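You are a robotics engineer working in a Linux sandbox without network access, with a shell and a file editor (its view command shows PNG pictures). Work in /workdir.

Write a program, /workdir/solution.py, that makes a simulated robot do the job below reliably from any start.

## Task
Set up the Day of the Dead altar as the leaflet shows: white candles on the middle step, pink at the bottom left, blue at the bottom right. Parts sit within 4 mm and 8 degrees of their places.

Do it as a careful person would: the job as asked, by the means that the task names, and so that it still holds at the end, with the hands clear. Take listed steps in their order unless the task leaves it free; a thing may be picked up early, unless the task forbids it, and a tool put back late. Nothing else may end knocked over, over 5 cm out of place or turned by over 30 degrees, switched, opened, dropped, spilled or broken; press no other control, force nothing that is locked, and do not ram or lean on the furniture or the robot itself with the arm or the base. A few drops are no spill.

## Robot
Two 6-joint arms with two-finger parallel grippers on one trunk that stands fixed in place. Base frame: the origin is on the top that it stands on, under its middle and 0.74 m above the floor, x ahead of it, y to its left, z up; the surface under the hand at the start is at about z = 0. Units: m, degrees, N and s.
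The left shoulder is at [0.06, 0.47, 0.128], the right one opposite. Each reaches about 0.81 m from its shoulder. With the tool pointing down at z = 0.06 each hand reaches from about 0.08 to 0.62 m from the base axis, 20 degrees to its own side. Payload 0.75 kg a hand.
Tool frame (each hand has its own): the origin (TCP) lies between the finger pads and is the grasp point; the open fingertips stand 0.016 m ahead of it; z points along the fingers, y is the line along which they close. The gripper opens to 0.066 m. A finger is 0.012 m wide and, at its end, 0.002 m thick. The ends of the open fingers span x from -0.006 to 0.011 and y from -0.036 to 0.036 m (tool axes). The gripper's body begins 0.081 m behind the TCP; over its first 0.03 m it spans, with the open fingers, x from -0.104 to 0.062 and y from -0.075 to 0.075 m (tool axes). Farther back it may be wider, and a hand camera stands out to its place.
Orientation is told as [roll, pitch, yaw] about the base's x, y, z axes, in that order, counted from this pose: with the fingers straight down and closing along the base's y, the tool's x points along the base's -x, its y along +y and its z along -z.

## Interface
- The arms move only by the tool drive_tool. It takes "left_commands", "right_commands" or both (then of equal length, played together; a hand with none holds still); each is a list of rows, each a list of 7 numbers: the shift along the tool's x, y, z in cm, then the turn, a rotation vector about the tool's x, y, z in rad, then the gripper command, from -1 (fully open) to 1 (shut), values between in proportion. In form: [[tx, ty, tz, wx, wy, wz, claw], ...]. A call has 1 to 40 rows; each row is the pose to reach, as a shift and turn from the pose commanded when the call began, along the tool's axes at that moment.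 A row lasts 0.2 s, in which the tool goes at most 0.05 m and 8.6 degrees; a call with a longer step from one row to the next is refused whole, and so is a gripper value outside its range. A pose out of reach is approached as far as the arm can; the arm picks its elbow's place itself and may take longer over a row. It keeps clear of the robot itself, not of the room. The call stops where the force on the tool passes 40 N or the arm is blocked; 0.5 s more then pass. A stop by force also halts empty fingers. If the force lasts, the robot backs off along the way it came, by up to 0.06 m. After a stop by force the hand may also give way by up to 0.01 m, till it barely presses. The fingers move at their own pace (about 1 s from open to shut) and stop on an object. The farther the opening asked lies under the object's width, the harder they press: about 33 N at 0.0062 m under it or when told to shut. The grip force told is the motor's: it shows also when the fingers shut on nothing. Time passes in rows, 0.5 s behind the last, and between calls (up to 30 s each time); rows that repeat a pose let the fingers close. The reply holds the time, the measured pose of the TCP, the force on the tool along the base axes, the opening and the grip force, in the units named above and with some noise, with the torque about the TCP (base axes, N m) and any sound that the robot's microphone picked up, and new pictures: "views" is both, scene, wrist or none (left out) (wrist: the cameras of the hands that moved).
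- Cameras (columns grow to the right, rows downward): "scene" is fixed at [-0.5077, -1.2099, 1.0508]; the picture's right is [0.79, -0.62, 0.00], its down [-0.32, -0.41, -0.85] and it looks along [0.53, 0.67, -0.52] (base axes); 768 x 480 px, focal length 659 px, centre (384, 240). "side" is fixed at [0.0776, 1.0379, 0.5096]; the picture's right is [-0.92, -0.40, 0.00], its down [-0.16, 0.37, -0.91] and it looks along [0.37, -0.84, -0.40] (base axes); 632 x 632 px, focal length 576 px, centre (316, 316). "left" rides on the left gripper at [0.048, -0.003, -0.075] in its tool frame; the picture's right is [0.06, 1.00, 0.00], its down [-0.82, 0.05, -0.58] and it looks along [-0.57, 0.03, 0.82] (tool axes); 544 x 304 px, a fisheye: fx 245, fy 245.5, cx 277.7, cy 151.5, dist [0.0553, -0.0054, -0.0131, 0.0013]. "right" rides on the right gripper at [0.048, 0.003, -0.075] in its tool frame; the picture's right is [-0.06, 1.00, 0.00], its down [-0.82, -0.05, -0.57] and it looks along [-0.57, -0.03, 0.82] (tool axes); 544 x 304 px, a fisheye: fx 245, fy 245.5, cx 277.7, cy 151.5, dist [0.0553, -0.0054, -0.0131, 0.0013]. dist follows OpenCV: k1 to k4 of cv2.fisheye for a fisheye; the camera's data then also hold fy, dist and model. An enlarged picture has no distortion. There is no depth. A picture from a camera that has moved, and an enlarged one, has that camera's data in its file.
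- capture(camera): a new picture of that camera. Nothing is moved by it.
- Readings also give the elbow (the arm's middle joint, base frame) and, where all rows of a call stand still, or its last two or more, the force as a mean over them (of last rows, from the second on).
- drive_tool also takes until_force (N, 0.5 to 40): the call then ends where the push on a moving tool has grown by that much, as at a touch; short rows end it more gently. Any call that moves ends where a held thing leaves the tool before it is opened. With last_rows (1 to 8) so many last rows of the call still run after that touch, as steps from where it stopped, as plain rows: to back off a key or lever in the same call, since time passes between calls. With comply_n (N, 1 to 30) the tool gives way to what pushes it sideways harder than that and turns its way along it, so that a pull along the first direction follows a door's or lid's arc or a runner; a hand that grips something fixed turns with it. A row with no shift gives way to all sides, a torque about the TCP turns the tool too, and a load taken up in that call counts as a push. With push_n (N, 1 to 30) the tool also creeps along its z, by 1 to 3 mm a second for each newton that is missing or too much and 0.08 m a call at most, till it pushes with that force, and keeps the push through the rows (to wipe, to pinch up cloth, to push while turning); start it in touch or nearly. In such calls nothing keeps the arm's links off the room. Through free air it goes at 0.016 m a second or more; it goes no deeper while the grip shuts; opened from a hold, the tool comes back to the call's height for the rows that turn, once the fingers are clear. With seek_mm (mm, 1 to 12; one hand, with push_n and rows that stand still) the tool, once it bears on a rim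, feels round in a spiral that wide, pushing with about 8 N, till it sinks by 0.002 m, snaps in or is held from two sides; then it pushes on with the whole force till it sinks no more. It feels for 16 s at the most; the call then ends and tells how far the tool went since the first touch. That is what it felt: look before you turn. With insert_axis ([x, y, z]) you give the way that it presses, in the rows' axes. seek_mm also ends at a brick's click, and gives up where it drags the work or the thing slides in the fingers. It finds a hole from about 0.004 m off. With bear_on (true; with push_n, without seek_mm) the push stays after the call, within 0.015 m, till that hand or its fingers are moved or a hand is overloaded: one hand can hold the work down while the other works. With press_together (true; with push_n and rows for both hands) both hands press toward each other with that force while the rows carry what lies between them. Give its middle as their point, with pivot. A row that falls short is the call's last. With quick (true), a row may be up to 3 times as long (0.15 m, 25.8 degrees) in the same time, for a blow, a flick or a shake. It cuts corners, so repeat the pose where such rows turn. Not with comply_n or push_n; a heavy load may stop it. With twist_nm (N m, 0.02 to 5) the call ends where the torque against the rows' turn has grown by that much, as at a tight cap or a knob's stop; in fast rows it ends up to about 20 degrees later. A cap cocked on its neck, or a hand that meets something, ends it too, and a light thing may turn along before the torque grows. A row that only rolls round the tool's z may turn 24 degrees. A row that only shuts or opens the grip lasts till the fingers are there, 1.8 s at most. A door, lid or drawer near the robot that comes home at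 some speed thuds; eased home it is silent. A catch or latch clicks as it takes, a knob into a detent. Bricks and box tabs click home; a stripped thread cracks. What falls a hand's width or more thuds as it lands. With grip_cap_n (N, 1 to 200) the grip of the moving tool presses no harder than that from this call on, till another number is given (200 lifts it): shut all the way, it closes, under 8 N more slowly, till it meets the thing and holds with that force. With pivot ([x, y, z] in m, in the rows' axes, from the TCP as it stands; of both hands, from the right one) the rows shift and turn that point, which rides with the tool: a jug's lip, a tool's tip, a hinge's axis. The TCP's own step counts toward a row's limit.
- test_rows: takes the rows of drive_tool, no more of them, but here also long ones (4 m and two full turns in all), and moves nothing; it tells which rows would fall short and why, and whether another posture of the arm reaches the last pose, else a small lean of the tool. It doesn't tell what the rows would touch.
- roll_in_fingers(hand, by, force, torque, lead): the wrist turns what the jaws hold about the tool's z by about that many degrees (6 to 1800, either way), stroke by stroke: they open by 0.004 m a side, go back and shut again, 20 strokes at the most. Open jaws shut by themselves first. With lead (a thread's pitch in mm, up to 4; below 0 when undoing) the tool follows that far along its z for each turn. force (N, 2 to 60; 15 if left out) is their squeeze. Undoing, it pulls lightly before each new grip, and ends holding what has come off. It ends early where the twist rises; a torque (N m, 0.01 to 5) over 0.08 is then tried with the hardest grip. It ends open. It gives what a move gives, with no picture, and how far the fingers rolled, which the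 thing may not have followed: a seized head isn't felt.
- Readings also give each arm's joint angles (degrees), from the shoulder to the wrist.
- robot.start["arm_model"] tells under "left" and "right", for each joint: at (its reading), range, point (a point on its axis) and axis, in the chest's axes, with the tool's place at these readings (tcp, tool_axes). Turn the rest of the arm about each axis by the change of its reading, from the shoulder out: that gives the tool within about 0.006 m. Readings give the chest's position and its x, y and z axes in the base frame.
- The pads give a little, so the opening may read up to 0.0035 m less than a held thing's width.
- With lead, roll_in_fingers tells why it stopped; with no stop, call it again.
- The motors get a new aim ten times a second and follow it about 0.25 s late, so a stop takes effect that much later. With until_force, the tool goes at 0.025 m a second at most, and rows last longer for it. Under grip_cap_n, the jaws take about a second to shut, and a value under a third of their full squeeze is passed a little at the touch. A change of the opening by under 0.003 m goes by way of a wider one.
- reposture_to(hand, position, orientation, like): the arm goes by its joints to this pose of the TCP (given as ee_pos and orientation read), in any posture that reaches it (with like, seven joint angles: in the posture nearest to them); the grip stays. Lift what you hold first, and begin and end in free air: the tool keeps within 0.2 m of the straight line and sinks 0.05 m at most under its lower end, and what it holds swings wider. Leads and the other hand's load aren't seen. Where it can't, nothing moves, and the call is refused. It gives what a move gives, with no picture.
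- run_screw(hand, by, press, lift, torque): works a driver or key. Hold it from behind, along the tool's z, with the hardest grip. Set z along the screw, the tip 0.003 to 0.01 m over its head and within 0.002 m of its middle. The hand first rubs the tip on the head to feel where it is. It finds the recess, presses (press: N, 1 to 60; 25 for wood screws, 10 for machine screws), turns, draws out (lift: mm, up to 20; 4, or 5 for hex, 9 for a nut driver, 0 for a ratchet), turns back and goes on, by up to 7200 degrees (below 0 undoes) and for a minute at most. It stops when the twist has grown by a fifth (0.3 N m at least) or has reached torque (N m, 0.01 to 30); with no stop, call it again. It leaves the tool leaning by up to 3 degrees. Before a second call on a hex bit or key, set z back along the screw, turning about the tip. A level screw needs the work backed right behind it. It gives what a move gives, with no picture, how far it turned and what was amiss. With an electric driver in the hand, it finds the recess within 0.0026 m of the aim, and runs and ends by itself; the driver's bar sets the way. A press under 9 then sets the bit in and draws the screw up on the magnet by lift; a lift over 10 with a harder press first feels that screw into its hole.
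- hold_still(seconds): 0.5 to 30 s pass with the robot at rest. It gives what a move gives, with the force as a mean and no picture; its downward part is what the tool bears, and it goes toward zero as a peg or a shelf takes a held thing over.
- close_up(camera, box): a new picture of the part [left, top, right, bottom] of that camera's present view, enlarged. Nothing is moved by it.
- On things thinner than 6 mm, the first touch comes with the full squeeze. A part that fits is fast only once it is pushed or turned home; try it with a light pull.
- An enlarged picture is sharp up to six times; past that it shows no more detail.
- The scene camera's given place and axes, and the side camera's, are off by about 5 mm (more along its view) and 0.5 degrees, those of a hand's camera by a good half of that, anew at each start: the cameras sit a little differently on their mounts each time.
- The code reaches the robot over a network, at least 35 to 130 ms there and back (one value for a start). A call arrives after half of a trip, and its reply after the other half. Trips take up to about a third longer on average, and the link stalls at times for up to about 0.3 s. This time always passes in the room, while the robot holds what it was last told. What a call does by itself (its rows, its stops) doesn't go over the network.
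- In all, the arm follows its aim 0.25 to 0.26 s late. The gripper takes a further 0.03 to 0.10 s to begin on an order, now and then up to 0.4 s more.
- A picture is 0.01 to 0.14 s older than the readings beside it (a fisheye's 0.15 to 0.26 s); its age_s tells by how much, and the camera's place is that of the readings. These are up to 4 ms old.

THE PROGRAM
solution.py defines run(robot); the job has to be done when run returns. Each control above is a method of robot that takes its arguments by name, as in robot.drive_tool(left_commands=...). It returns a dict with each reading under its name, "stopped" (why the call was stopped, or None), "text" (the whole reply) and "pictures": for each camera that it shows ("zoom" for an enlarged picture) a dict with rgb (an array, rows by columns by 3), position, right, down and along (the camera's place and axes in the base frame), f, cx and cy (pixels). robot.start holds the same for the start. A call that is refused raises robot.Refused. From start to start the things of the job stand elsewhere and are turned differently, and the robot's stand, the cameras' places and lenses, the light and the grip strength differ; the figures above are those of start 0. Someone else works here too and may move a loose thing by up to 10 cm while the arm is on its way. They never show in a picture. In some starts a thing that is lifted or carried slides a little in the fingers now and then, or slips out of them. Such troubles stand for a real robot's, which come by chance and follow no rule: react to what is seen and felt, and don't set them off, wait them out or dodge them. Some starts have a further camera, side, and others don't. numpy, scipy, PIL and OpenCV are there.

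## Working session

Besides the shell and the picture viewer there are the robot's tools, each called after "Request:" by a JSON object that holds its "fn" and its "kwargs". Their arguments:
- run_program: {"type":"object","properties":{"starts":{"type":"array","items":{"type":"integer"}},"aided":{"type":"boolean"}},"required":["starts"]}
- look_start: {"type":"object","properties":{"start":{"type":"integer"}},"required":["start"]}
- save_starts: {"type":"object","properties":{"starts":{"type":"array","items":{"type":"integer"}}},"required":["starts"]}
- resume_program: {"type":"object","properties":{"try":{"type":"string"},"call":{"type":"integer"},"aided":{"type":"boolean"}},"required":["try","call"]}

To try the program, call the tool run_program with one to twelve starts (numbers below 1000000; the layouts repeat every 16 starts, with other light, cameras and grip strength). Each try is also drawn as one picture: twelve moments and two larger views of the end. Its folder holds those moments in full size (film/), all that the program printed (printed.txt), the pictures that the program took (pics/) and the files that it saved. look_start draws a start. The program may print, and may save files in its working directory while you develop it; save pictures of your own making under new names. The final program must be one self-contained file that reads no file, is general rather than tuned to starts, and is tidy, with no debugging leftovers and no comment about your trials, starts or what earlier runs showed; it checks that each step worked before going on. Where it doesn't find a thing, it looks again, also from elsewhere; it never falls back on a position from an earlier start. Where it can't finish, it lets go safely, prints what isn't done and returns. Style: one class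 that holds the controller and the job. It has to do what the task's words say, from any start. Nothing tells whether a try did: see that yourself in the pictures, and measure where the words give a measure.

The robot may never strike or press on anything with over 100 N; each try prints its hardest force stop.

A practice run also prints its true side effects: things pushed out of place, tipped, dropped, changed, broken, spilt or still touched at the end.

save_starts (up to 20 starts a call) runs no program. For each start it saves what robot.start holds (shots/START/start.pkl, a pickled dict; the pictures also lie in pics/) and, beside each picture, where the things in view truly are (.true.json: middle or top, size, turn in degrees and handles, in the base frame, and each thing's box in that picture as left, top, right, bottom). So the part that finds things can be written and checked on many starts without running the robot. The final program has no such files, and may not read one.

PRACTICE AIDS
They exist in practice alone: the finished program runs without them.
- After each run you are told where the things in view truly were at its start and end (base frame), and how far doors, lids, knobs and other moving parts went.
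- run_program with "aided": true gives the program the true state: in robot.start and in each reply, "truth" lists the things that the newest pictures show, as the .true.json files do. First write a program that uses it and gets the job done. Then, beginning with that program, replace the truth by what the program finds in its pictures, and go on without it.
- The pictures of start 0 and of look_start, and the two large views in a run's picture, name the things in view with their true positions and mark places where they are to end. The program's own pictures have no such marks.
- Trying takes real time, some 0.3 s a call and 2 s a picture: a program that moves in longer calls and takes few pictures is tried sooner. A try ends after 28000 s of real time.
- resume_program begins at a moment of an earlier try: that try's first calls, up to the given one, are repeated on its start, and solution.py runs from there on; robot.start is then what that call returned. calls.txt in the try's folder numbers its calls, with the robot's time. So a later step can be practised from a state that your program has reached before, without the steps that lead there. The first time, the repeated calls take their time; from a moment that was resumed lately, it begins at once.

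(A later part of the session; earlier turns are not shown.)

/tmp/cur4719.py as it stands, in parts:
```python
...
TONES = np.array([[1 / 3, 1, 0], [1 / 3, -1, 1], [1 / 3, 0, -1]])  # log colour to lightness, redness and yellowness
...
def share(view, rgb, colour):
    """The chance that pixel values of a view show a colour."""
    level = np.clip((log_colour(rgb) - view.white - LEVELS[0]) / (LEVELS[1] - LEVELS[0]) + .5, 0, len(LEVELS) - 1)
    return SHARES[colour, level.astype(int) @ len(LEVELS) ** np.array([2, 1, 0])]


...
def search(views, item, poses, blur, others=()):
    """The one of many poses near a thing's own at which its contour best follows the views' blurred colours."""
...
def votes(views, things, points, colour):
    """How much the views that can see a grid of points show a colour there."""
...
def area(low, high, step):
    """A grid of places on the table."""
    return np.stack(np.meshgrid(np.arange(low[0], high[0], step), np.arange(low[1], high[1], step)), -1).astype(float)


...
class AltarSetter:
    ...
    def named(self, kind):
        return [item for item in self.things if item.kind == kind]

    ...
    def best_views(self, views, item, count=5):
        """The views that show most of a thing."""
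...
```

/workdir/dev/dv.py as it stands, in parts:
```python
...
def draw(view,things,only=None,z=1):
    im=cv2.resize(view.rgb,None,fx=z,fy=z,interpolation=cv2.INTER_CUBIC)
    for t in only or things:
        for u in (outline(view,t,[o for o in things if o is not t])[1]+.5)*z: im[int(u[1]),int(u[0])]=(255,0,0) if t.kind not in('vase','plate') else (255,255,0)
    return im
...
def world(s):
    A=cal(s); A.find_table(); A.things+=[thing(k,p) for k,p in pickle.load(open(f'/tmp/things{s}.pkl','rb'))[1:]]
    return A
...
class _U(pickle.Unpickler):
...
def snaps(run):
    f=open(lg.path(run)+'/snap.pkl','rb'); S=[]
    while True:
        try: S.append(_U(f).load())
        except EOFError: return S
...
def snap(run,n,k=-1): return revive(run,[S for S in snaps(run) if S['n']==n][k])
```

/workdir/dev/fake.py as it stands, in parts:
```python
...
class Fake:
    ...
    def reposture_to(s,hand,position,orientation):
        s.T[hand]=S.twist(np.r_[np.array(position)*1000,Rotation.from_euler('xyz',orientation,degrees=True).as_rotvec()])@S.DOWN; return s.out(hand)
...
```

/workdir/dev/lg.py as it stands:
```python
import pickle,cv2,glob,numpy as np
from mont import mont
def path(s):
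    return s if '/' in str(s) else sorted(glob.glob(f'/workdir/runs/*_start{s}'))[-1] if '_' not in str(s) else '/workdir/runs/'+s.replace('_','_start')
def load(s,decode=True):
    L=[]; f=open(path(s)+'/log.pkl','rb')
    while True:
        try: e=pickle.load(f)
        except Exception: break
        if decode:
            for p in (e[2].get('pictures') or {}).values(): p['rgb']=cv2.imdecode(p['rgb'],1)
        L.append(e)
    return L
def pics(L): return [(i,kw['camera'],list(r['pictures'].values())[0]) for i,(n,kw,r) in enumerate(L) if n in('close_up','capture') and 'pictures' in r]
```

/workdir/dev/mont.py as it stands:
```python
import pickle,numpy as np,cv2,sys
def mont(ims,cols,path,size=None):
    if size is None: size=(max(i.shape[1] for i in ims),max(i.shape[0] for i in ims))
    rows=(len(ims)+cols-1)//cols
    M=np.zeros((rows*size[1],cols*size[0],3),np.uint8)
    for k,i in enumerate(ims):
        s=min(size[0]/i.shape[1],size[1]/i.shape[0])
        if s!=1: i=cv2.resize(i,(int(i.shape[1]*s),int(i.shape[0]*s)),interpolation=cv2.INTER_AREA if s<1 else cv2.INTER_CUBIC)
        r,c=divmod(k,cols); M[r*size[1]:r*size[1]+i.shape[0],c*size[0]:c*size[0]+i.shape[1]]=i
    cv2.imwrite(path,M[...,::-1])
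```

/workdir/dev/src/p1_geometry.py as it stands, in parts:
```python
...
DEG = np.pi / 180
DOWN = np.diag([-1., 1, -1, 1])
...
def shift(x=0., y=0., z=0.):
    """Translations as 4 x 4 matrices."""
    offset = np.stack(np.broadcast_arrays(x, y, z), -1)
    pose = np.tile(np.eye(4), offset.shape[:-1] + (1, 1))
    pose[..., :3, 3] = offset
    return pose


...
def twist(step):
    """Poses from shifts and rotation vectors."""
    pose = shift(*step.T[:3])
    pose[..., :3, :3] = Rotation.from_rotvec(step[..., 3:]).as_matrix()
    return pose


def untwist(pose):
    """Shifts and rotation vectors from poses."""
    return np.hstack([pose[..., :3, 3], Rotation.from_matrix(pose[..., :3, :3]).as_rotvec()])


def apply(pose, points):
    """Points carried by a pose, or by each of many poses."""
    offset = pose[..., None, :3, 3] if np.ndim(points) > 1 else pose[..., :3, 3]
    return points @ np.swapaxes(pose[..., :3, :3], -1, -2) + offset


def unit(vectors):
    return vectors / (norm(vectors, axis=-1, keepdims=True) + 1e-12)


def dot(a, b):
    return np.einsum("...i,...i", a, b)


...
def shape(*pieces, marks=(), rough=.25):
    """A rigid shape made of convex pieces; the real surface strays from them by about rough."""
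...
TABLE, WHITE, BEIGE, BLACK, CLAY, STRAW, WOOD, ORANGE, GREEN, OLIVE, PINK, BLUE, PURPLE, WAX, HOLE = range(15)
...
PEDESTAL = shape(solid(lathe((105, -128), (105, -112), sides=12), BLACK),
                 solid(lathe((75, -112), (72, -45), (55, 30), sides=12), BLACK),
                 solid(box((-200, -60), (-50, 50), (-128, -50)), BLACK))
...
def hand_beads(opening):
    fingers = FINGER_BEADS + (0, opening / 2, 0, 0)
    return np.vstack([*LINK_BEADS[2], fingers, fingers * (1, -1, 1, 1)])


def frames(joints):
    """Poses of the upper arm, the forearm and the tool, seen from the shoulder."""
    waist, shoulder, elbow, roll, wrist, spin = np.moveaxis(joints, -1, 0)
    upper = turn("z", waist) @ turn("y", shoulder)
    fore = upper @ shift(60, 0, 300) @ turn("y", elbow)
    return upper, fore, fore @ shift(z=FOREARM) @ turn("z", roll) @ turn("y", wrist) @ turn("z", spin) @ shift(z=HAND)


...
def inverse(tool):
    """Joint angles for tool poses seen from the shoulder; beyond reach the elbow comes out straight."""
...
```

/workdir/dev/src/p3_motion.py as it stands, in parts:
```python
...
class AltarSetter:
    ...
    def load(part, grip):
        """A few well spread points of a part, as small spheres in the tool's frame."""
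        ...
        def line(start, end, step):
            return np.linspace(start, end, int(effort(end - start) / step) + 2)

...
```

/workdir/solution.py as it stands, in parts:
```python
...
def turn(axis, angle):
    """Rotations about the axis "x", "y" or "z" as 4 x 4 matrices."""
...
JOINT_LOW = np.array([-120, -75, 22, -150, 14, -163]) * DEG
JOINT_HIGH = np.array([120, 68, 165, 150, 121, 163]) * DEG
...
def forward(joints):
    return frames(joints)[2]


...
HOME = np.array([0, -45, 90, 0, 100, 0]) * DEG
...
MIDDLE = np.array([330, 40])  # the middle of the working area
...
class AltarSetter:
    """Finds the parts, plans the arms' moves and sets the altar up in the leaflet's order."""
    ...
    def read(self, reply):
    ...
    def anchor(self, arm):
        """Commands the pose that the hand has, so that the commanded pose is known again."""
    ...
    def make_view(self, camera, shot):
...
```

```bash
cd /workdir/runs; grep -v "register\|land\|CHECK" 014_start17/notes.txt | head -70 | cut -c1-170
```

```text
57 138   seek rack 1 [0.69 0.55 0.45 0.3  0.27]
57 138   seek arch 1 [0.52 0.51]
57 138   seek block 1 [0.8  0.34 0.33 0.32 0.32]
57 138   seek leaflet 1 [0.56 0.36 0.35]
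57 138   seek cross 1 [0.86 0.01]
57 138   seek pink candle 1 [0.95 0.   0.   0.   0.   0.   0.   0.  ]
57 138   seek blue candle 1 [0.95 0.   0.   0.   0.   0.   0.   0.  ]
57 138   seek white candle 2 [0.88 0.88 0.03 0.01 0.01 0.   0.   0.  ]
57 138   seek plate 1 [0.93 0.15 0.15 0.12 0.06]
57 138   seek bowl 1 [0.81 0.16 0.16 0.13 0.12]
57 138   seek vase 2 [0.8  0.66 0.09]
57 138   seek ring 1 [0.61]
57 138   seek marigold 2 [0.86 0.8  0.42 0.4  0.33 0.32 0.3 ]
57 138   seek tamal 1 [0.84 0.22 0.16]
57 138   seek candlestick 4 [0.87 0.71 0.63 0.59 0.27 0.21 0.21 0.19]
57 138 back tamal [203.45 225.13  10.5 ] -10.37 -13.99
57 138 move arch left -15.46 [416.36 342.73 115.98] to [391.82  18.16  58.  ] tilt 35.53 open 27
60 177   presence ('arch', 0.07) ('ring', 0.0)
60 177   gone [('arch', array([416.36, 342.73, 115.98])), ('ring', array([312.44, 295.98,   8.75]))]
60 177 TROUBLE RuntimeError('things have been moved')
70 214   recheck 0.57 [ 0.16  0.04 -0.08] [ 0.   -0.    0.01] [0.57 0.57 0.58 0.57] rack
70 214   recheck 0.55 [ 0.1   0.17 -0.23] [ 0.04 -0.   -0.16] [0.55 0.53 0.54 0.51] vase
70 214   recheck 0.51 [-0.93 -0.5   0.12] [0.   0.01 0.24] [0.51 0.51 0.51 0.51] tamal
70 214   recheck 0.64 [-0.3  -0.04 -0.08] [0.01 0.02 0.04] [0.64 0.59 0.6  0.61] candlestick
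70 214   recheck 0.60 [-0.41  0.12 -0.02] [0.02 0.01 0.07] [0.6  0.59 0.59 0.6 ] candlestick
70 214   seek arch 1 [0.52 0.5  0.  ]
70 214   seek ring 1 [0.66 0.65 0.  ]
70 214 move arch left -15.07 [416.68 343.21 115.9 ] to [391.82  18.16  58.  ] tilt 35.53 open 27
73 226   presence ('arch', 0.22) ('ring', 0.0)
73 226   gone [('ring', array([312.41, 296.21,   8.9 ]))]
73 226 TROUBLE RuntimeError('things have been moved')
83 269   recheck 0.97 [-0.25 -0.07 -0.05] [ 0.05 -0.    0.06] [0.97] rack
83 269   recheck 0.86 [-1.08  1.6  -3.65] [ 0.35  0.48 -6.21] [0.74 0.77 0.86 0.88] vase
83 269   recheck 0.96 [-0.41  0.42  0.09] [0.01 0.   0.54] [0.96] tamal
83 269   recheck 0.78 [-0.44  0.64 -0.01] [ 0.02 -0.01 -0.04] [0.78 0.75 0.77 0.75] candlestick
83 269   recheck 0.77 [-0.35 -0.06  0.16] [-0.    0.    0.05] [0.77 0.81 0.8  0.76] candlestick
83 269   recheck 0.65 [-0.57 -0.36  0.01] [-0.12 -0.06  0.13] [0.65 0.65 0.65 0.65] arch
83 269   seek ring 1 [0.83 0.82 0.24 0.17 0.  ]
83 269 move arch left -13.92 [416.11 342.85 115.91] to [391.82  18.16  58.  ] tilt 42.27 open 27
86 280   presence ('arch', 0.08) ('ring', 0.0)
86 280   gone [('arch', array([416.11, 342.85, 115.91])), ('ring', array([312.2 , 296.41,   8.29]))]
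86 280 TROUBLE RuntimeError('things have been moved')
96 320   recheck 0.52 [-0.21 -0.23  0.19] [ 0.05 -0.05 -0.65] [0.52 0.52 0.53 0.53] rack
96 320   recheck 0.51 [ 1.42 -1.15 -0.07] [ 0.01 -0.02 -0.14] [0.51 0.52 0.49 0.49] vase
96 320   recheck 0.66 [0.29 0.03 0.04] [-0.    0.   -0.89] [0.66 0.64 0.61 0.6 ] tamal
96 320   recheck 0.59 [ 1.05 -0.49 -0.06] [ 0.03 -0.01 -0.02] [0.59 0.6  0.6  0.57] candlestick
96 320   recheck 0.53 [ 0.82  0.21 -0.  ] [0.01 0.01 0.02] [0.53 0.52 0.54 0.5 ] candlestick
96 320   seek arch 1 [0.23 0.22 0.06]
96 320   seek ring 1 [0.49 0.49 0.  ]
127 404   seek arch 1 [0.12 0.1  0.  ]
159 504   seek arch 1 [0.14 0.12 0.  ]
159 504 move cross right -15.22 [ 376.27 -362.9    83.18] to [361.82  18.36  58.  ] tilt 30.00 open 28
162 515   presence ('cross', 0.8) ('pink candle', nan) ('blue candle', 0.81) ('white candle', 0.29) ('white candle', 0.43)
162 515   before grasp 0.93 [-0.95  0.97 -0.42] [-0.41  0.94  0.25] [0.93] cross
163 518   at grasp [ 1.43 -0.59  0.38 -0.08  0.32 -0.07]
164 520   width 10.90 12
168 528   measure 0.82 [ 0.04  0.13 -1.14 -0.13 -0.49 -0.3 ] [0.82]
176 540   dipped -7.71 [ 0.64  0.54 28.29]
177 543   lowered [0.97 0.16 0.13]
181 549   placed 0.91 [-0.6   0.47 -0.  ] [0.24 0.27 0.6 ] [0.91] cross
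181 549 move vase left -13.38 [ 44.63 214.56  29.05] to [354.3   88.42  91.  ] tilt 10.00 open 60
184 560   presence ('vase', 0.97) ('tamal', 0.68) ('candlestick', 0.85) ('candlestick', 0.81)
184 560   before grasp 0.98 [-0.45 -0.38  0.12] [ 0.03 -0.03  0.1 ] [0.98] vase
185 564   at grasp [1.3  0.9  1.5  0.13 0.41 0.13]
186 566   width 44.00 44
190 574   measure 0.72 [ 0.07 -0.21 -0.44  0.46  0.   -0.04] [0.72 0.74 0.74 0.72]
192 579   dipped -2.97 [-0.28 -0.57  0.03]
196 585   placed 0.95 [ 0.05 -1.2  -0.05] [-1.47 -0.03  0.13] [0.95] vase
196 585 move vase left -22.41 [304.73 455.27  25.81] to [353.34 -51.58  91.  ] tilt 50.00 open 60
199 595   presence ('vase', 0.53) ('candlestick', 0.44) ('candlestick', nan)
```

```bash
cd /workdir/dev; cat >> dv.py <<'E'
PAINT=np.array([(0,110,110),(255,255,255),(220,200,170),(60,60,60),(200,80,40),(220,190,60),(150,110,70),(255,140,0),(0,190,0),(120,140,40),(255,80,170),(40,100,255),(150,50,200),(200,200,200),(30,30,30)])
def classes(v):
    P=np.stack([share(v,v.rgb,c)*(1 if c not in(WAX,WHITE) else .8) for c in range(15)],-1)
    im=PAINT[P.argmax(2)].astype('u1'); im[P.max(2)<.3]=(255,0,0); return im
E
cat > cl.py <<'E'
from dv import *
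ims=[]
for a in sys.argv[1:]:
    run,n,*m=a.split(':'); A,V,p=snap(run,int(n),int(m[0]) if m else -1)
    for v in V: print(v.n,v.camera,v.white@TONES); ims+=[draw(v,A.things),classes(v)]
mont(ims,min(4,len(ims)),'/tmp/a.png',(400,400))
E
python cl.py 014_17:60 014_17:96 014_17:348 014_17:184
```

```text
60 left [5.45 0.46 0.1 ]
95 right [5.27 0.02 0.02]
90 left [5.24 0.33 0.09]
348 right [5.22 0.02 0.02]
184 left [5.19 0.07 0.08]
```

View /tmp/a.png

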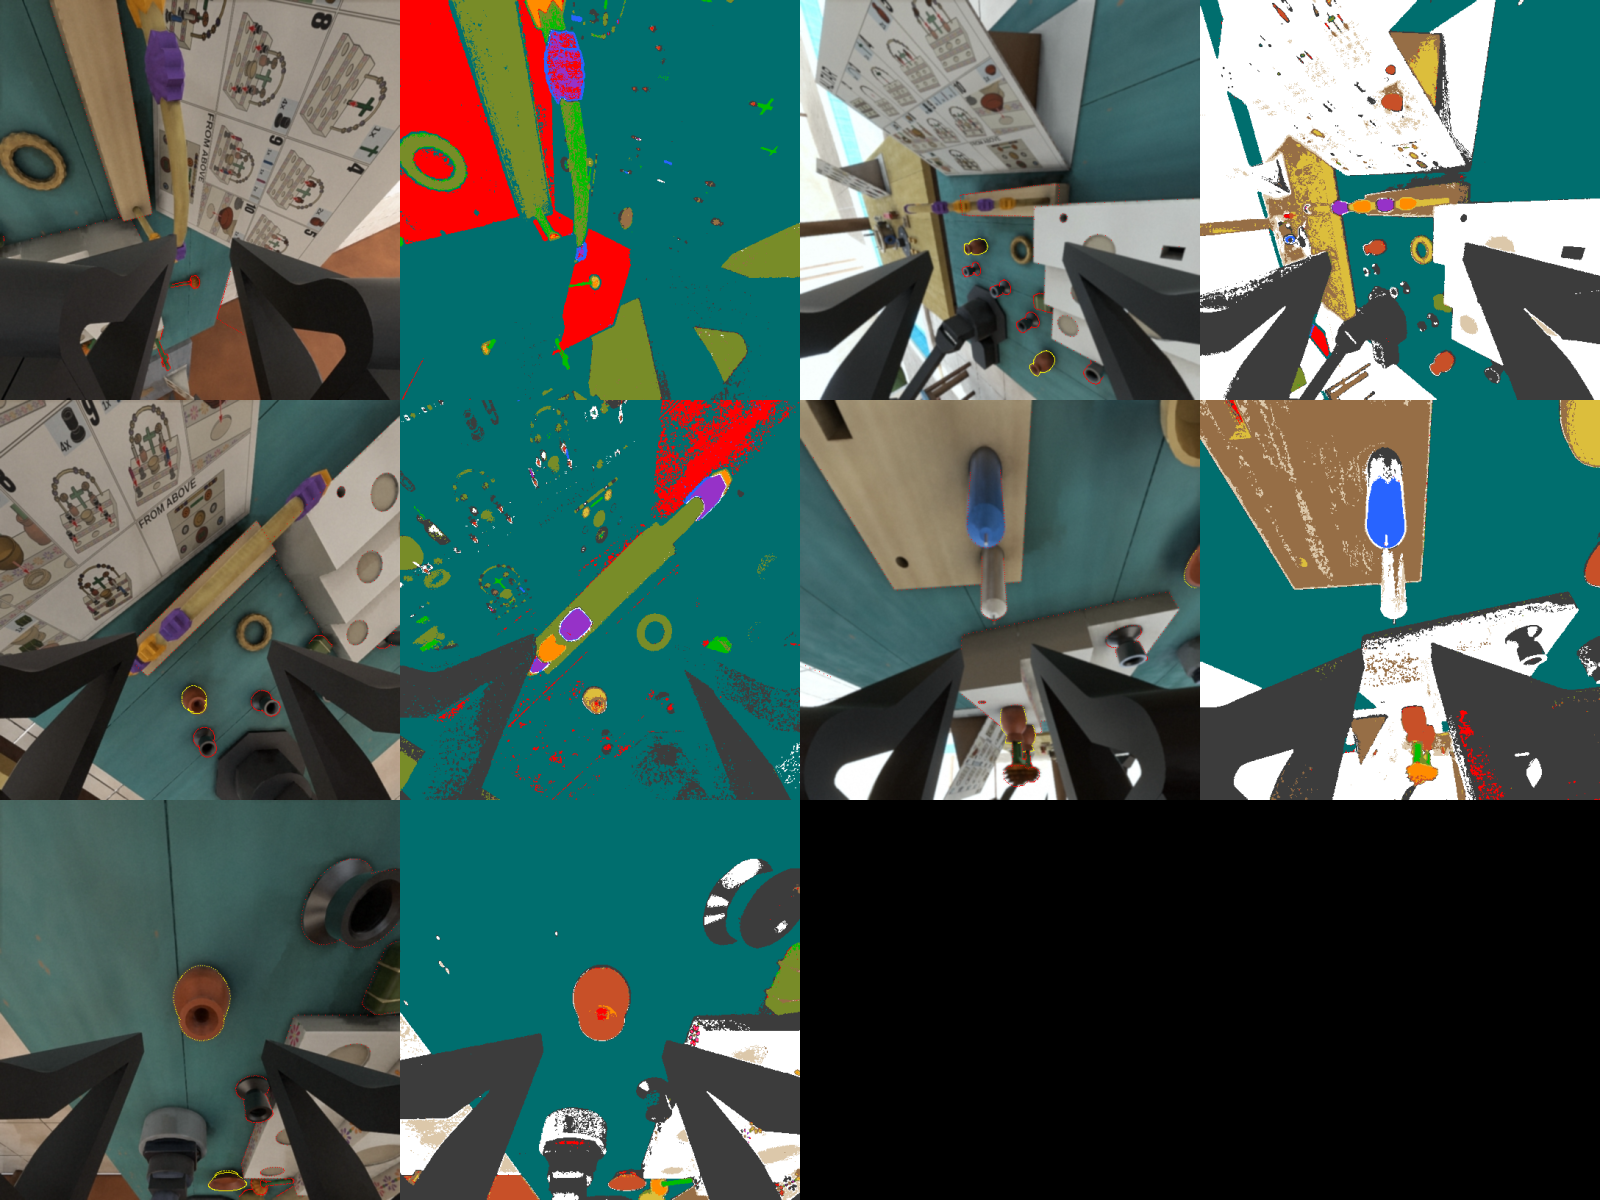

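```bash
cd /workdir/dev; cat > /tmp/h.py <<'E'
import sys; sys.path.insert(0,'/workdir/dev')
from dv import *
for s in (17,23,24,27):
    S=snaps('014_%d'%s)[0]; W=world(s)
    for T,tb in ((S['things'],S['table']),(W.things,W.table)): print(s,[untwist(t.pose)[[0,1,5]]/[1,1,DEG] for t in T if t.kind=='leaflet'],untwist(tb.pose)[[0,1,5]]/[1,1,DEG],tb.half)
L=lg.load('014_24',False)
for n in (155,170,202,233,248):
    name,kw,r=L[n]; h='left' if 'left_commands' in kw else 'right'; R=np.array(kw[h+'_commands']); print(n,len(R),r['text'][:300].split('time')[0],r[h+'_joint angles'],r[h+'_wrist_force'])
    k=n-1
    while 'left_ee_pos' not in L[k][2]: k-=1
    print('   before',L[k][2][h+'_joint angles'],L[k][0],r['time']-L[k][2]['time'])
    p=twist(np.r_[np.multiply(L[k][2][h+'_ee_pos'],1000),Rotation.from_euler('xyz',L[k][2][h+'_orientation'],degrees=True).as_rotvec()])@DOWN
    J=inverse(inv(shift(60,470*(1 if h=='left' else -1),128))@p@twist(R[:,:6]*[10,10,10,1,1,1]))/DEG; print('   cmd',J[-1],J.min(0),J.max(0))
E
python /tmp/h.py
```

```text
17 [array([ 702.54, -330.18,   -0.27])] [476.  52.  90.] [692. 620.]
17 [array([476.85, 397.01,  -6.39])] [356.  40.  90.] [680. 500.]
23 [array([581.72, 352.05,  -0.31])] [380. -32.  90.] [656. 428.]
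23 [array([581.02, 352.52,  -0.37])] [380. -32.  90.] [656. 428.]
24 [] [232. 120.  90.] [656. 424.]
24 [array([419.19, 477.41,  -2.14])] [232. 120.   0.] [424. 656.]
27 [array([582. , 388.3,   1.5])] [384.  72.  90.] [656. 424.]
27 [array([582.3 , 388.03,   1.53])] [382.21  71.31   0.49] [425.98 658.89]
155 15  [11.3, -10.5, 0.0, 141.5, 24.9, 84.0, 24.1] [0.9, 0.0, 2.4]
   before [11.0, -12.7, 0.0, 140.2, 24.7, 87.3, 25.2] drive_tool 1.599999999999966
   cmd [-16.44  -3.57 149.86 -29.91  68.9  -19.99] [-16.44 -12.4  140.6  -29.91  68.9  -24.94] [-11.13  -3.57 149.86 -24.94  86.58 -19.99]
170 15  [11.4, -10.7, 0.0, 141.6, 25.0, 84.1, 24.2] [1.4, 0.1, 2.6]
   before [11.4, -13.0, 0.0, 140.3, 24.7, 87.2, 25.6] drive_tool 1.3000000000000114
   cmd [-16.38  -3.9  150.07 -29.56  68.76 -20.26] [-16.38 -12.66 140.65 -29.56  68.76 -25.12] [-11.12  -3.9  150.07 -24.7   86.55 -20.26]
202 17  [77.7, 30.8, 0.0, 49.6, -31.2, 104.6, -99.7] [-1.5, 9.3, -3.9]
   before [74.2, 28.3, 0.0, 70.5, -30.6, 87.3, -92.8] drive_tool 4.0
   cmd [-77.73  31.55  49.22  30.97 104.96  99.64] [-77.73  27.98  49.22  29.98  87.94  93.07] [-74.47  31.55  69.73  30.97 104.96  99.64]
233 11  [64.5, -18.0, 0.0, 157.5, -47.2, 62.9, 96.0] [-0.4, 1.0, 3.2]
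   before [64.9, -18.6, 0.0, 156.9, -45.8, 64.1, 95.2] drive_tool 1.8000000000000682
   cmd [ 61.79 -12.11 160.55 -54.82  56.58 104.24] [ 61.79 -18.25 157.31 -54.82  56.58  95.81] [ 64.6  -12.11 160.55 -46.56  63.44 104.24]
248 11  [66.9, -19.0, 0.0, 158.2, -47.9, 64.1, 98.4] [-1.4, -0.2, 1.2]
   before [66.9, -19.6, 0.0, 158.2, -47.7, 64.1, 98.2] drive_tool 1.1000000000000227
   cmd [ 61.79 -11.72 160.79 -55.35  56.13 104.6 ] [ 61.78 -17.77 158.52 -55.35  56.13  98.52] [ 66.17 -11.72 160.79 -48.36  63.12 104.6 ]
```

```bash
cd /workdir/dev; cat > /tmp/h.py <<'E'
import sys; sys.path.insert(0,'/workdir/dev')
from dv import *
L=lg.load('014_24',False)
for n in (155,202,233):
    name,kw,r=L[n]; h='left' if 'left_commands' in kw else 'right'
    print(n,[l for l in r['text'].split('\n') if not l.startswith(('left_','right_','chest','time'))],r[h+'_ee_pos'],r[h+'_orientation'])
E
python /tmp/h.py | cut -c1-700;  grep -v "register\|land\|CHECK\|recheck" ../runs/014_start24/notes.txt | awk '($1>140 && $1<300) || /leaflet/' | cut -c1-150
```

```text
155 ["left hand out of reach, approached as far as the arm can: row 4 (row 4: the arm would meet the robot's body; short by 0.011 m and 0.0 degrees)", "left joints allow a turn about the tool's z of: [0.0, -150.0]"] [0.1691, 0.363, 0.0873] [-4.0, 41.2, 21.9]
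202 ["left joints allow a turn about the tool's z of: [70.0, -270.0]"] [0.2598, 0.0238, 0.2337] [-9.0, 29.6, -173.0]
233 ["right hand out of reach, approached as far as the arm can: row 3 (row 3: the arm would meet the robot's body; short by 0.01 m and 1.0 degrees)", "right joints allow a turn about the tool's z of: [50.0, -60.0]"] [0.2324, -0.4128, 0.0561] [-29.9, -31.6, 7.9]
57 133   seek leaflet 1 [0.24 0.14 0.02]
144 390   measure 0.72 [ 0.02 -0.15 -0.27  0.13  0.39  0.07] [0.72 0.71 0.68 0.71]
146 395   dipped -4.05 [ 0.57 -0.05 -1.05]
150 401   placed 0.88 [ 0.26 -0.94 -0.19] [-0.34  0.43  0.02] [0.88] vase
150 401 move vase left -17.20 [139.04 346.04  29.49] to [305.86  48.72  91.  ] tilt 40.00 open 60
154 415   presence ('vase', 0.97) ('ring', 0.83)
154 415   before grasp 0.97 [ 0.18 -0.1   0.09] [ 0.03 -0.06 -0.07] [0.97] vase
156 417 TROUBLE RuntimeError('the left arm stopped: it did not follow')
166 455 move vase left -17.01 [139.05 346.18  29.5 ] to [305.86  48.72  91.  ] tilt 40.00 open 60
169 465   presence ('vase', 0.97) ('ring', 0.88)
169 465   before grasp 0.96 [-0.15 -0.05  0.08] [ 0.03 -0.05  0.18] [0.96] vase
171 467 TROUBLE RuntimeError('the left arm stopped: it did not follow')
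181 506 move vase left -17.13 [139.05 346.39  29.57] to [305.86  48.72  91.  ] tilt 30.00 open 60
184 518   presence ('vase', 0.97) ('ring', 0.94)
184 518   before grasp 0.95 [-0.29 -0.14  0.05] [0.   0.01 0.07] [0.95] vase
185 521   at grasp [ -0.52   0.84 -15.13   0.18   0.07  -0.08]
186 523   width 38.60 44
190 532   measure 0.82 [ -1.47   0.11 -12.91  -0.21  -0.14  -0.58] [0.24 0.5  0.82 0.82]
200 546   dipped -1.73 [ 0.71 -0.48  1.27]
203 553 TROUBLE RuntimeError('the left arm stopped: it did not follow')
213 594 move marigold right -30.94 [ 399.91 -417.66   14.09] to [306.24 188.72 103.  ] tilt 80.00 open 17
216 605   presence ('marigold', 0.94)
216 605   before grasp 0.86 [ 0.28 -0.71 -0.29] [-0.06 -0.21  0.31] [0.86] marigold
217 608   at grasp [-0.03 -0.67  0.69  0.2   0.31 -0.12]
218 610   width 8.00 9
219 614    route right 39 5 [23.35 18.45]
223 625   measure 0.62 [-2.13 -0.2   7.19  4.13 33.54 -0.77] [0.3  0.41 0.62 0.54]
223 625 TROUBLE RuntimeError('the marigold has turned in the fingers')
226 633 deliver marigold right [ 186.82 -420.      4.6 ]
226 633    no watch
227 635    route right 50 5 [ 9.76 11.25]
232 652   measure 0.73 [-0.05  0.01 -0.81  0.02  2.2   0.03] [0.73 0.72 0.72 0.71]
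234 654 TROUBLE RuntimeError('the right arm stopped: it did not follow')
243 697 deliver marigold right [ 186.82 -420.      4.6 ]
247 706   measure 0.88 [ 0.04  0.02 -0.32  0.01  0.36 -0.  ] [0.88]
249 707 TROUBLE RuntimeError('the right arm stopped: it did not follow')
258 749 deliver marigold right [ 326.82 -420.      4.6 ]
262 761   measure 0.87 [-0.12  0.    0.17  0.01 -0.28 -0.  ] [0.87]
272 774   dipped -2.57 [0.81 0.09 0.43]
276 780   placed 0.88 [ 0.77 -1.57 -0.14] [ 0.43  0.02 -4.16] [0.88] marigold
276 780 move marigold right -27.45 [ 380.77 -421.57   13.84] to [306.24 188.72 103.  ] tilt 80.00 open 17
279 791   presence ('marigold', 0.87)
279 791   before grasp 0.80 [-0.01  0.06 -0.14] [ 0.03  0.02 -0.5 ] [0.8] marigold
280 794   at grasp [-0.14  0.4   0.68 -0.31  0.12  0.07]
281 797   width 7.80 9
285 808   measure 0.81 [-0.4  -0.01  0.91  0.07 -1.35 -0.23] [0.81]
288 814   dipped -9.23 [ 0.94 -0.75 34.02]
289 818   lowered [ 0.03 -0.2  -2.42]
293 824   placed 0.63 [ 0.29 -0.15 -0.55] [-0.3  -0.08 -0.12] [0.63 0.6  0.62 0.63] marigold
293 824 move marigold right -18.26 [ 451.42 -203.69   12.13] to [305.86  48.72 103.  ] tilt 70.00 open 25
297 840   presence ('marigold', 0.17)
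297 840   before grasp 0.88 [12.53 -2.02  6.02] [-5.56  7.53  6.71] [0.14 0.25 0.88 0.84] marigold
297 840   gone []
297 840 TROUBLE RuntimeError('things have been moved')
```

```bash
cd /workdir/dev; cat > x4.py <<'E'


def run(robot):
    import pickle, re
    A = AltarSetter(robot); out = []; rnd = np.random.default_rng(1)
    for arm in A.arms:
        A.anchor(arm)
        for waist in (-10, -70, -110):
            j0 = np.array([waist * arm.side, -10, 115, 0, 70, 0]) * DEG
            p = arm.shoulder @ forward(j0) @ DOWN
            A.read(robot.reposture_to(hand=arm.name, position=(p[:3, 3] / 1000).tolist(), orientation=Rotation.from_matrix(p[:3, :3]).as_euler("xyz", degrees=True).tolist()))
            n = 0
            while n < 70:
                az = j0[0] + rnd.uniform(-.6, .6); r = rnd.uniform(60, 170)
                T = shift(r * np.cos(az), r * np.sin(az), rnd.choice([15, 30, 50, 90, 140, 200]) - 128) @ turn('z', rnd.uniform(0, 6.3)) @ turn('y', rnd.uniform(0, 1.1))
                T = T @ turn('z', rnd.uniform(0, 6.3)) @ DOWN
                j = inverse(T)
                if not ((j > JOINT_LOW - [.5, 0, 0, 0, 0, 0]) & (j < JOINT_HIGH + [.5, 0, 0, 0, 0, 0])).all(): continue
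                J = np.linspace(j0, j, 41)[1:]; steps = untwist(inv(forward(j0)) @ forward(J)); n += 1
                try: t = robot.test_rows(**{arm.name + '_commands': np.c_[steps[:, :3] / 10, steps[:, 3:], -np.ones(40)].tolist()})['text']
                except robot.Refused as e: t = 'REFUSED' + str(e)
                out.append((arm.side, J, t))
        p = arm.shoulder @ forward(HOME) @ DOWN
        A.read(robot.reposture_to(hand=arm.name, position=(p[:3, 3] / 1000).tolist(), orientation=Rotation.from_matrix(p[:3, :3]).as_euler("xyz", degrees=True).tolist()))
    pickle.dump(out, open('body.pkl', 'wb'))
E
cat src/p*.py x4.py > ../solution.py
cat >> dv.py <<'E'
def survey(run):
    L=lg.load(run,False); st=sorted(glob.glob(lg.path(run)+'/state*.pkl'),key=lambda p:int(p.split('state')[-1][:-4]))[0]; N=int(st.split('state')[-1][:-4])
    A=AltarSetter.__new__(AltarSetter); vars(A).update(_U(open(st,'rb')).load()); A.robot=Record(); A.found=A.things; A.things=[A.altar]; A.table=Record(pose=shift(*MIDDLE), half=np.array([380, 580]))
    for n,kw,r in L[1:N+1]:
        if 'left_ee_pos' in r: A.read(r)
        if n=='close_up':
            p=r['pictures']['zoom']; A.views.append(A.make_view(kw['camera'],dict(p,rgb=cv2.imdecode(p['rgb'],1))))
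    return A
E
```

```text
(no output)
```

Request:
{"fn": "run_program", "kwargs": {"starts": [24], "aided": true}}

```text
start 24: the program ran to its end; ended at 60 s after 430 calls; force stops 0; side effects: none; picture: runs/015_start24/film.png
truly, at the start (base frame, m): wooden cross middle [0.325, -0.227, 0.084], turned -91.0 degrees; clay candlestick middle [0.206, 0.492, 0.022], turned -169.0 degrees; altar candle middle [0.251, -0.151, 0.052], turned -91.0 degrees; clay candlestick middle [-0.052, 0.313, 0.022], turned 155.0 degrees; altar candle middle [0.249, -0.251, 0.052], turned -91.0 degrees; clay candlestick middle [0.408, 0.177, 0.022], turned 48.0 degrees; altar candle middle [0.248, -0.301, 0.052], turned -91.0 degrees; clay candlestick middle [0.268, 0.62, 0.022], turned -179.0 degrees; altar candle middle [0.25, -0.201, 0.052], turned -91.0 degrees; bud vase middle [0.186, 0.6, 0.029], turned 141.0 degrees; paper marigold middle [0.448, -0.203, 0.014], turned -3.0 degrees; bud vase middle [0.134, 0.347, 0.029], turned 178.0 degrees; paper marigold middle [0.488, 0.037, 0.014], turned 86.0 degrees; cane arch middle [0.367, 0.498, 0.117], turned -90.0 degrees; vine ring middle [0.256, 0.411, 0.008], turned -107.0 degrees; gourd bowl middle [0.106, -0.259, 0.021], turned 68.0 degrees
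truly, at the end (base frame, m): wooden cross middle [0.325, -0.227, 0.084], turned -91.0 degrees; clay candlestick middle [0.206, 0.492, 0.022], turned -169.0 degrees; altar candle middle [0.251, -0.151, 0.052], turned -91.0 degrees; clay candlestick middle [-0.052, 0.313, 0.022], turned 155.0 degrees; altar candle middle [0.249, -0.251, 0.052], turned -91.0 degrees; clay candlestick middle [0.408, 0.177, 0.022], turned 48.0 degrees; altar candle middle [0.248, -0.301, 0.052], turned -91.0 degrees; clay candlestick middle [0.268, 0.62, 0.022], turned -179.0 degrees; altar candle middle [0.25, -0.201, 0.052], turned -91.0 degrees; bud vase middle [0.186, 0.6, 0.029], turned 141.0 degrees; paper marigold middle [0.448, -0.203, 0.014], turned -3.0 degrees; bud vase middle [0.134, 0.347, 0.029], turned 178.0 degrees; paper marigold middle [0.488, 0.037, 0.014], turned 86.0 degrees; cane arch middle [0.363, 0.494, 0.117], turned -90.0 degrees; vine ring middle [0.256, 0.411, 0.008], turned -107.0 degrees; gourd bowl middle [0.106, -0.259, 0.021], turned 68.0 degrees
```

```bash
cd /workdir/dev; cat > /tmp/h.py <<'E'
import sys; sys.path.insert(0,'/workdir/dev')
from dv import *
ims=[]
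for s in (17,24):
    A=survey('014_%d'%s); places = area((-400, -1000), (1100, 1000), 8)
    top = votes(A.views, A.things, np.dstack([places, np.zeros(places.shape[:2])]), TABLE)
    ims.append(np.dstack([np.uint8(top*255)]*3)); lf=world(s).named('leaflet')[0]
    V=A.best_views(A.views,lf,7)[::-1]
    ims+=[draw(v,[A.altar,lf]) for v in V[:7]]
    print([ (v.white@TONES).round(2)[1] for v in A.views])
mont(ims,4,'/tmp/a.png',(400,400))
E
python /tmp/h.py | sed 's/np.float64//g'; python - <<'E'
import pickle
o=pickle.load(open('/workdir/runs/015_start24/body.pkl','rb'))
for x in o[:4]: print(x[2][:400])
E
```

```text
[(0.05), (0.06), (0.06), (0.06), (0.06), (0.06), (0.08), (0.06), (0.09), (0.13), (0.46), (0.47), (0.05), (0.0), (-0.01), (-0.0), (-0.01), (-0.01), (0.0), (0.01), (-0.01), (-0.02), (-0.02), (-0.03), (-0.02)]
[(0.03), (0.02), (0.02), (0.01), (0.02), (0.02), (0.02), (0.02), (0.05), (0.03), (0.43), (0.07), (0.01), (0.04), (0.05), (0.04), (0.04), (0.04), (0.05), (0.04), (0.04), (0.02), (0.05), (0.02), (0.04)]
every row is in reach
left hand would fall short: row 27, 28, 29, 30, 31, 32, 33, 34, 35, 36, 37, 38, 39, 40 (row 27: the arm would meet the robot's body; short by 0.008 m and 6.0 degrees; no clear posture reaches the last pose from here)
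left hand would fall short: row 35, 36, 37, 38, 39, 40 (row 35: the arm would meet the robot's body; short by 0.002 m and 141.0 degrees; no clear posture reaches the last pose from here; it does with the tool turned by [15.0, 3.0, -2.0] degrees about the base axes)
every row is in reach
```

View /tmp/a.png

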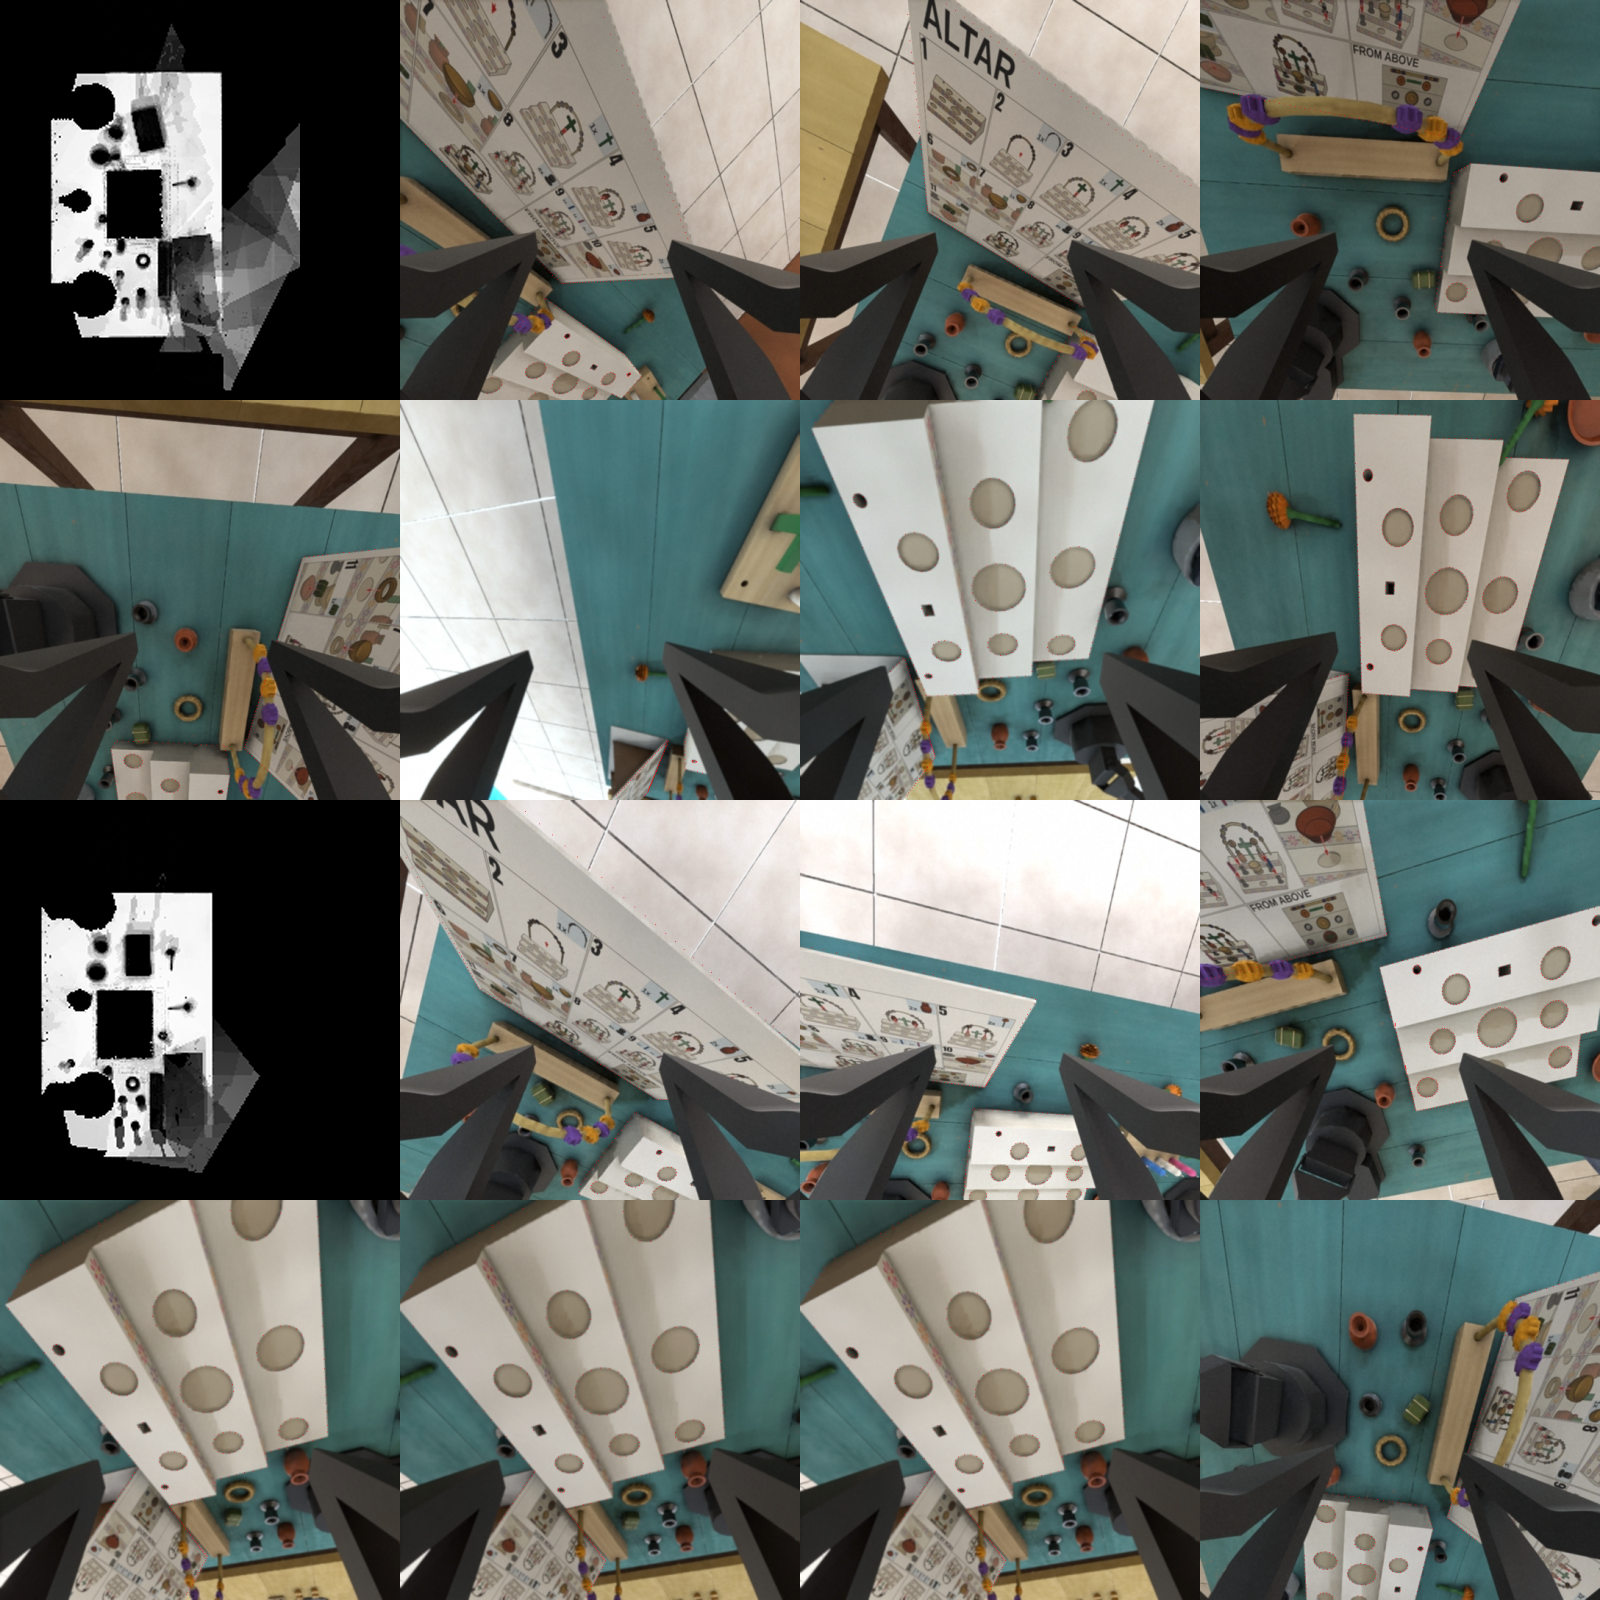

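```bash
cd /workdir/dev; cat > /tmp/b.py <<'E'
import sys,re; sys.path.insert(0,'/workdir/dev')
from dv import *
o=pickle.load(open('/workdir/runs/015_start24/body.pkl','rb'))
B=[];F=[]
import collections; print(collections.Counter(re.sub(r'.*\(row \d+: |;.*','',t) for _,_,t in o))
for side,J,t in o:
    m=re.search(r"\(row (\d+): the arm would meet",t)
    if m: k=int(m.group(1))-1; B.append(J[k]); F+=list(J[:k][-3:])
    elif 'every' in t: F+=list(J[-3:])
B,F=np.array(B),np.array(F); print(len(B),len(F)); pickle.dump((B,F),open('/tmp/BF.pkl','wb'))
H=np.vstack([hand_beads(66)]); tree=cKDTree(PEDESTAL.skin)
def cur(J):
    P=apply(forward(J),H[:,:3]); return (tree.query(P)[0]-H[:,3]).min(1)
print('cur',np.percentile(cur(B),[0,10,50,90,100]),np.percentile(cur(F),[0,1,10]))
for z in (0,-40,-80,-120,-160,-200):
    r=lambda J:norm(apply(forward(J),np.array([0,0,z]))[:,:2],axis=1)
    print(z,np.percentile(r(B),[0,10,50,90,100]),np.percentile(r(F),[0,1,10]))
im=np.full((700,1400,3),255,'u1')
for j in B:
    P=apply(forward(j),np.array([[0,0,0],[0,0,-100],[0,0,-200.]]))
    for q,c in zip(P,((255,0,0),(0,160,0),(0,0,255))):
        cv2.circle(im,(int(norm(q[:2])*2),int(400-q[2]*2)),2,c,-1); cv2.circle(im,(int(900+q[0]*1.3),int(350+q[1]*1.3)),2,c,-1)
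cv2.circle(im,(900,350),5,(0,0,0)); cv2.circle(im,(0,400),9,(0,0,0)); cv2.imwrite('/tmp/a.png',im[...,::-1])
E
python /tmp/b.py
```

```text
Counter({"the arm would meet the robot's body": 225, 'every row is in reach': 186, 'joint 6 at its end (1 is at the shoulder)': 9})
225 1233
cur [-13.42  -1.27  20.56  34.2   54.25] [-15.67  -4.12   8.68]
0 [ 62.89 100.59 143.31 165.37 181.47] [ 62.35  70.64 101.23]
-40 [ 50.39 100.98 151.23 170.9  185.2 ] [ 50.45  73.05 104.73]
-80 [ 38.1  104.06 160.97 184.64 206.93] [ 38.98  71.36 107.43]
-120 [ 26.31 104.93 166.96 204.86 240.5 ] [ 28.48  65.38 107.48]
-160 [ 16.19 108.9  176.4  224.78 274.1 ] [ 20.47  60.85 108.54]
-200 [ 12.65 115.3  183.67 248.63 307.72] [ 18.54  55.18 107.8 ]
```

```bash
cd /workdir/dev; cat > /tmp/b2.py <<'E'
import sys,re; sys.path.insert(0,'/workdir/dev')
from dv import *
B,F=pickle.load(open('/tmp/BF.pkl','rb')); J=np.vstack([B,F]); U,Fo,T=frames(J); nb=len(B)
def seg(P,a,b):
    d=b-a; t=np.clip(dot(P-a,d)/dot(d,d),0,1); return norm(P-a-t[...,None]*d,axis=-1)
def gaps(p):
    S=p[4:].reshape(-1,3); P=apply(T,np.c_[S[:,0],0*S[:,0],S[:,1]])
    g1=seg(P,np.array([p[3],0,p[0]]),np.array([p[3],0,p[1]]))-S[:,2]
    g2=seg(P,np.zeros(3),Fo[:,None,:3,3])-S[:,2]-p[2]
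    return np.hstack([g1,g2])
def res(p):
    g=gaps(p).min(1); return np.r_[np.maximum(g[:nb]+.3,0),np.minimum(g[nb:]-.3,0),.05*g[:nb]]
r=np.random.default_rng(0)
for K in (2,3,5):
    best=min((least_squares(res,np.r_[-128,r.uniform(-100,0),-50,0,np.c_[r.normal(0,25,K),r.uniform(-200,0,K),r.uniform(110,160,K)].ravel()],loss='soft_l1',max_nfev=60) for _ in range(10)),key=lambda s:s.cost)
    g=gaps(best.x); print(K,best.cost,best.x.round(),np.percentile(g[:nb].min(1),[0,10,90,100]),np.percentile(g[nb:].min(1),[0,1,5]),np.bincount(g[:nb].argmin(1)))
E
python /tmp/b2.py
```

```text
2 1976.0939617058466 [-128.  -97.  -75.   -1.   -6.  -52.  174.    7. -155.  114.] [-33.88 -14.65  13.25  20.64] [-29.03 -19.8   -6.65] [214   0  11]
3 1940.2387866267586 [ -97. -197.  -74.   -1. -415.  -50.  254.   -5.  -50.  173.   41. -169.  154.] [-33.91 -14.52  13.43  20.33] [-28.48 -19.41  -6.52] [  5 209   0   0  11]
5 1917.5838803881438 [-128.  -98.  -74.   -1.   -6.  -41.  167.   -8.  -46.  120.  -40. -165.  130.   -7. -110.  201.   20. -187.  134.] [-33.73 -14.    12.43  22.21] [-29.   -19.91  -6.3 ] [176   0   0  37   0  10   0   0   2]
```

```bash
cd /workdir/dev; cat > /tmp/b2.py <<'E'
import sys,re; sys.path.insert(0,'/workdir/dev')
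from dv import *
B,F=pickle.load(open('/tmp/BF.pkl','rb'))
H=hand_beads(66); im=np.full((600,1600,3),255,'u1')
# free space carved by the hand in feasible rows
P=apply(forward(F),H[:,:3]).reshape(-1,3); R=np.tile(H[:,3],len(F))
for q,r in zip(P,R):
    cv2.circle(im,(int(norm(q[:2])*1.5),int(350-q[2]*1.5)),int(r*1.5),(200,200,200),-1) if norm(q[:2])<230 else 0
for k,(lo,hi) in enumerate(((-130,-90),(-90,-40),(-40,60))):
    for q,r in zip(P,R):
        if lo<q[2]<hi and abs(q[:2]).max()<190: cv2.circle(im,(int(600+400*k+q[0]),int(300+q[1])),int(r),(200,200,200),-1)
    cv2.circle(im,(600+400*k,300),100,(0,0,0))
for Q in apply(forward(B),H[:,:3]):
    d=np.hypot(norm(Q[:,:2],axis=1),np.maximum(Q[:,2]+60,0))-H[:,3]; i=d.argmin(); q=Q[i]-H[i,3]*unit(Q[i]*[1,1,0]); c=(255,0,0) if H[i,3]<10 else (0,0,255)
    cv2.circle(im,(int(norm(q[:2])*1.5),int(350-q[2]*1.5)),2,c,-1); k=int(q[2]>-90)+int(q[2]>-40); cv2.circle(im,(int(600+400*k+q[0]),int(300+q[1])),2,c,-1)
for z in (-128,-100,-50,0,50): cv2.line(im,(0,int(350-z*1.5)),(150,int(350-z*1.5)),(0,0,0))
cv2.imwrite('/tmp/a.png',im[...,::-1])
E
python /tmp/b2.py
```

```text
(no output)
```

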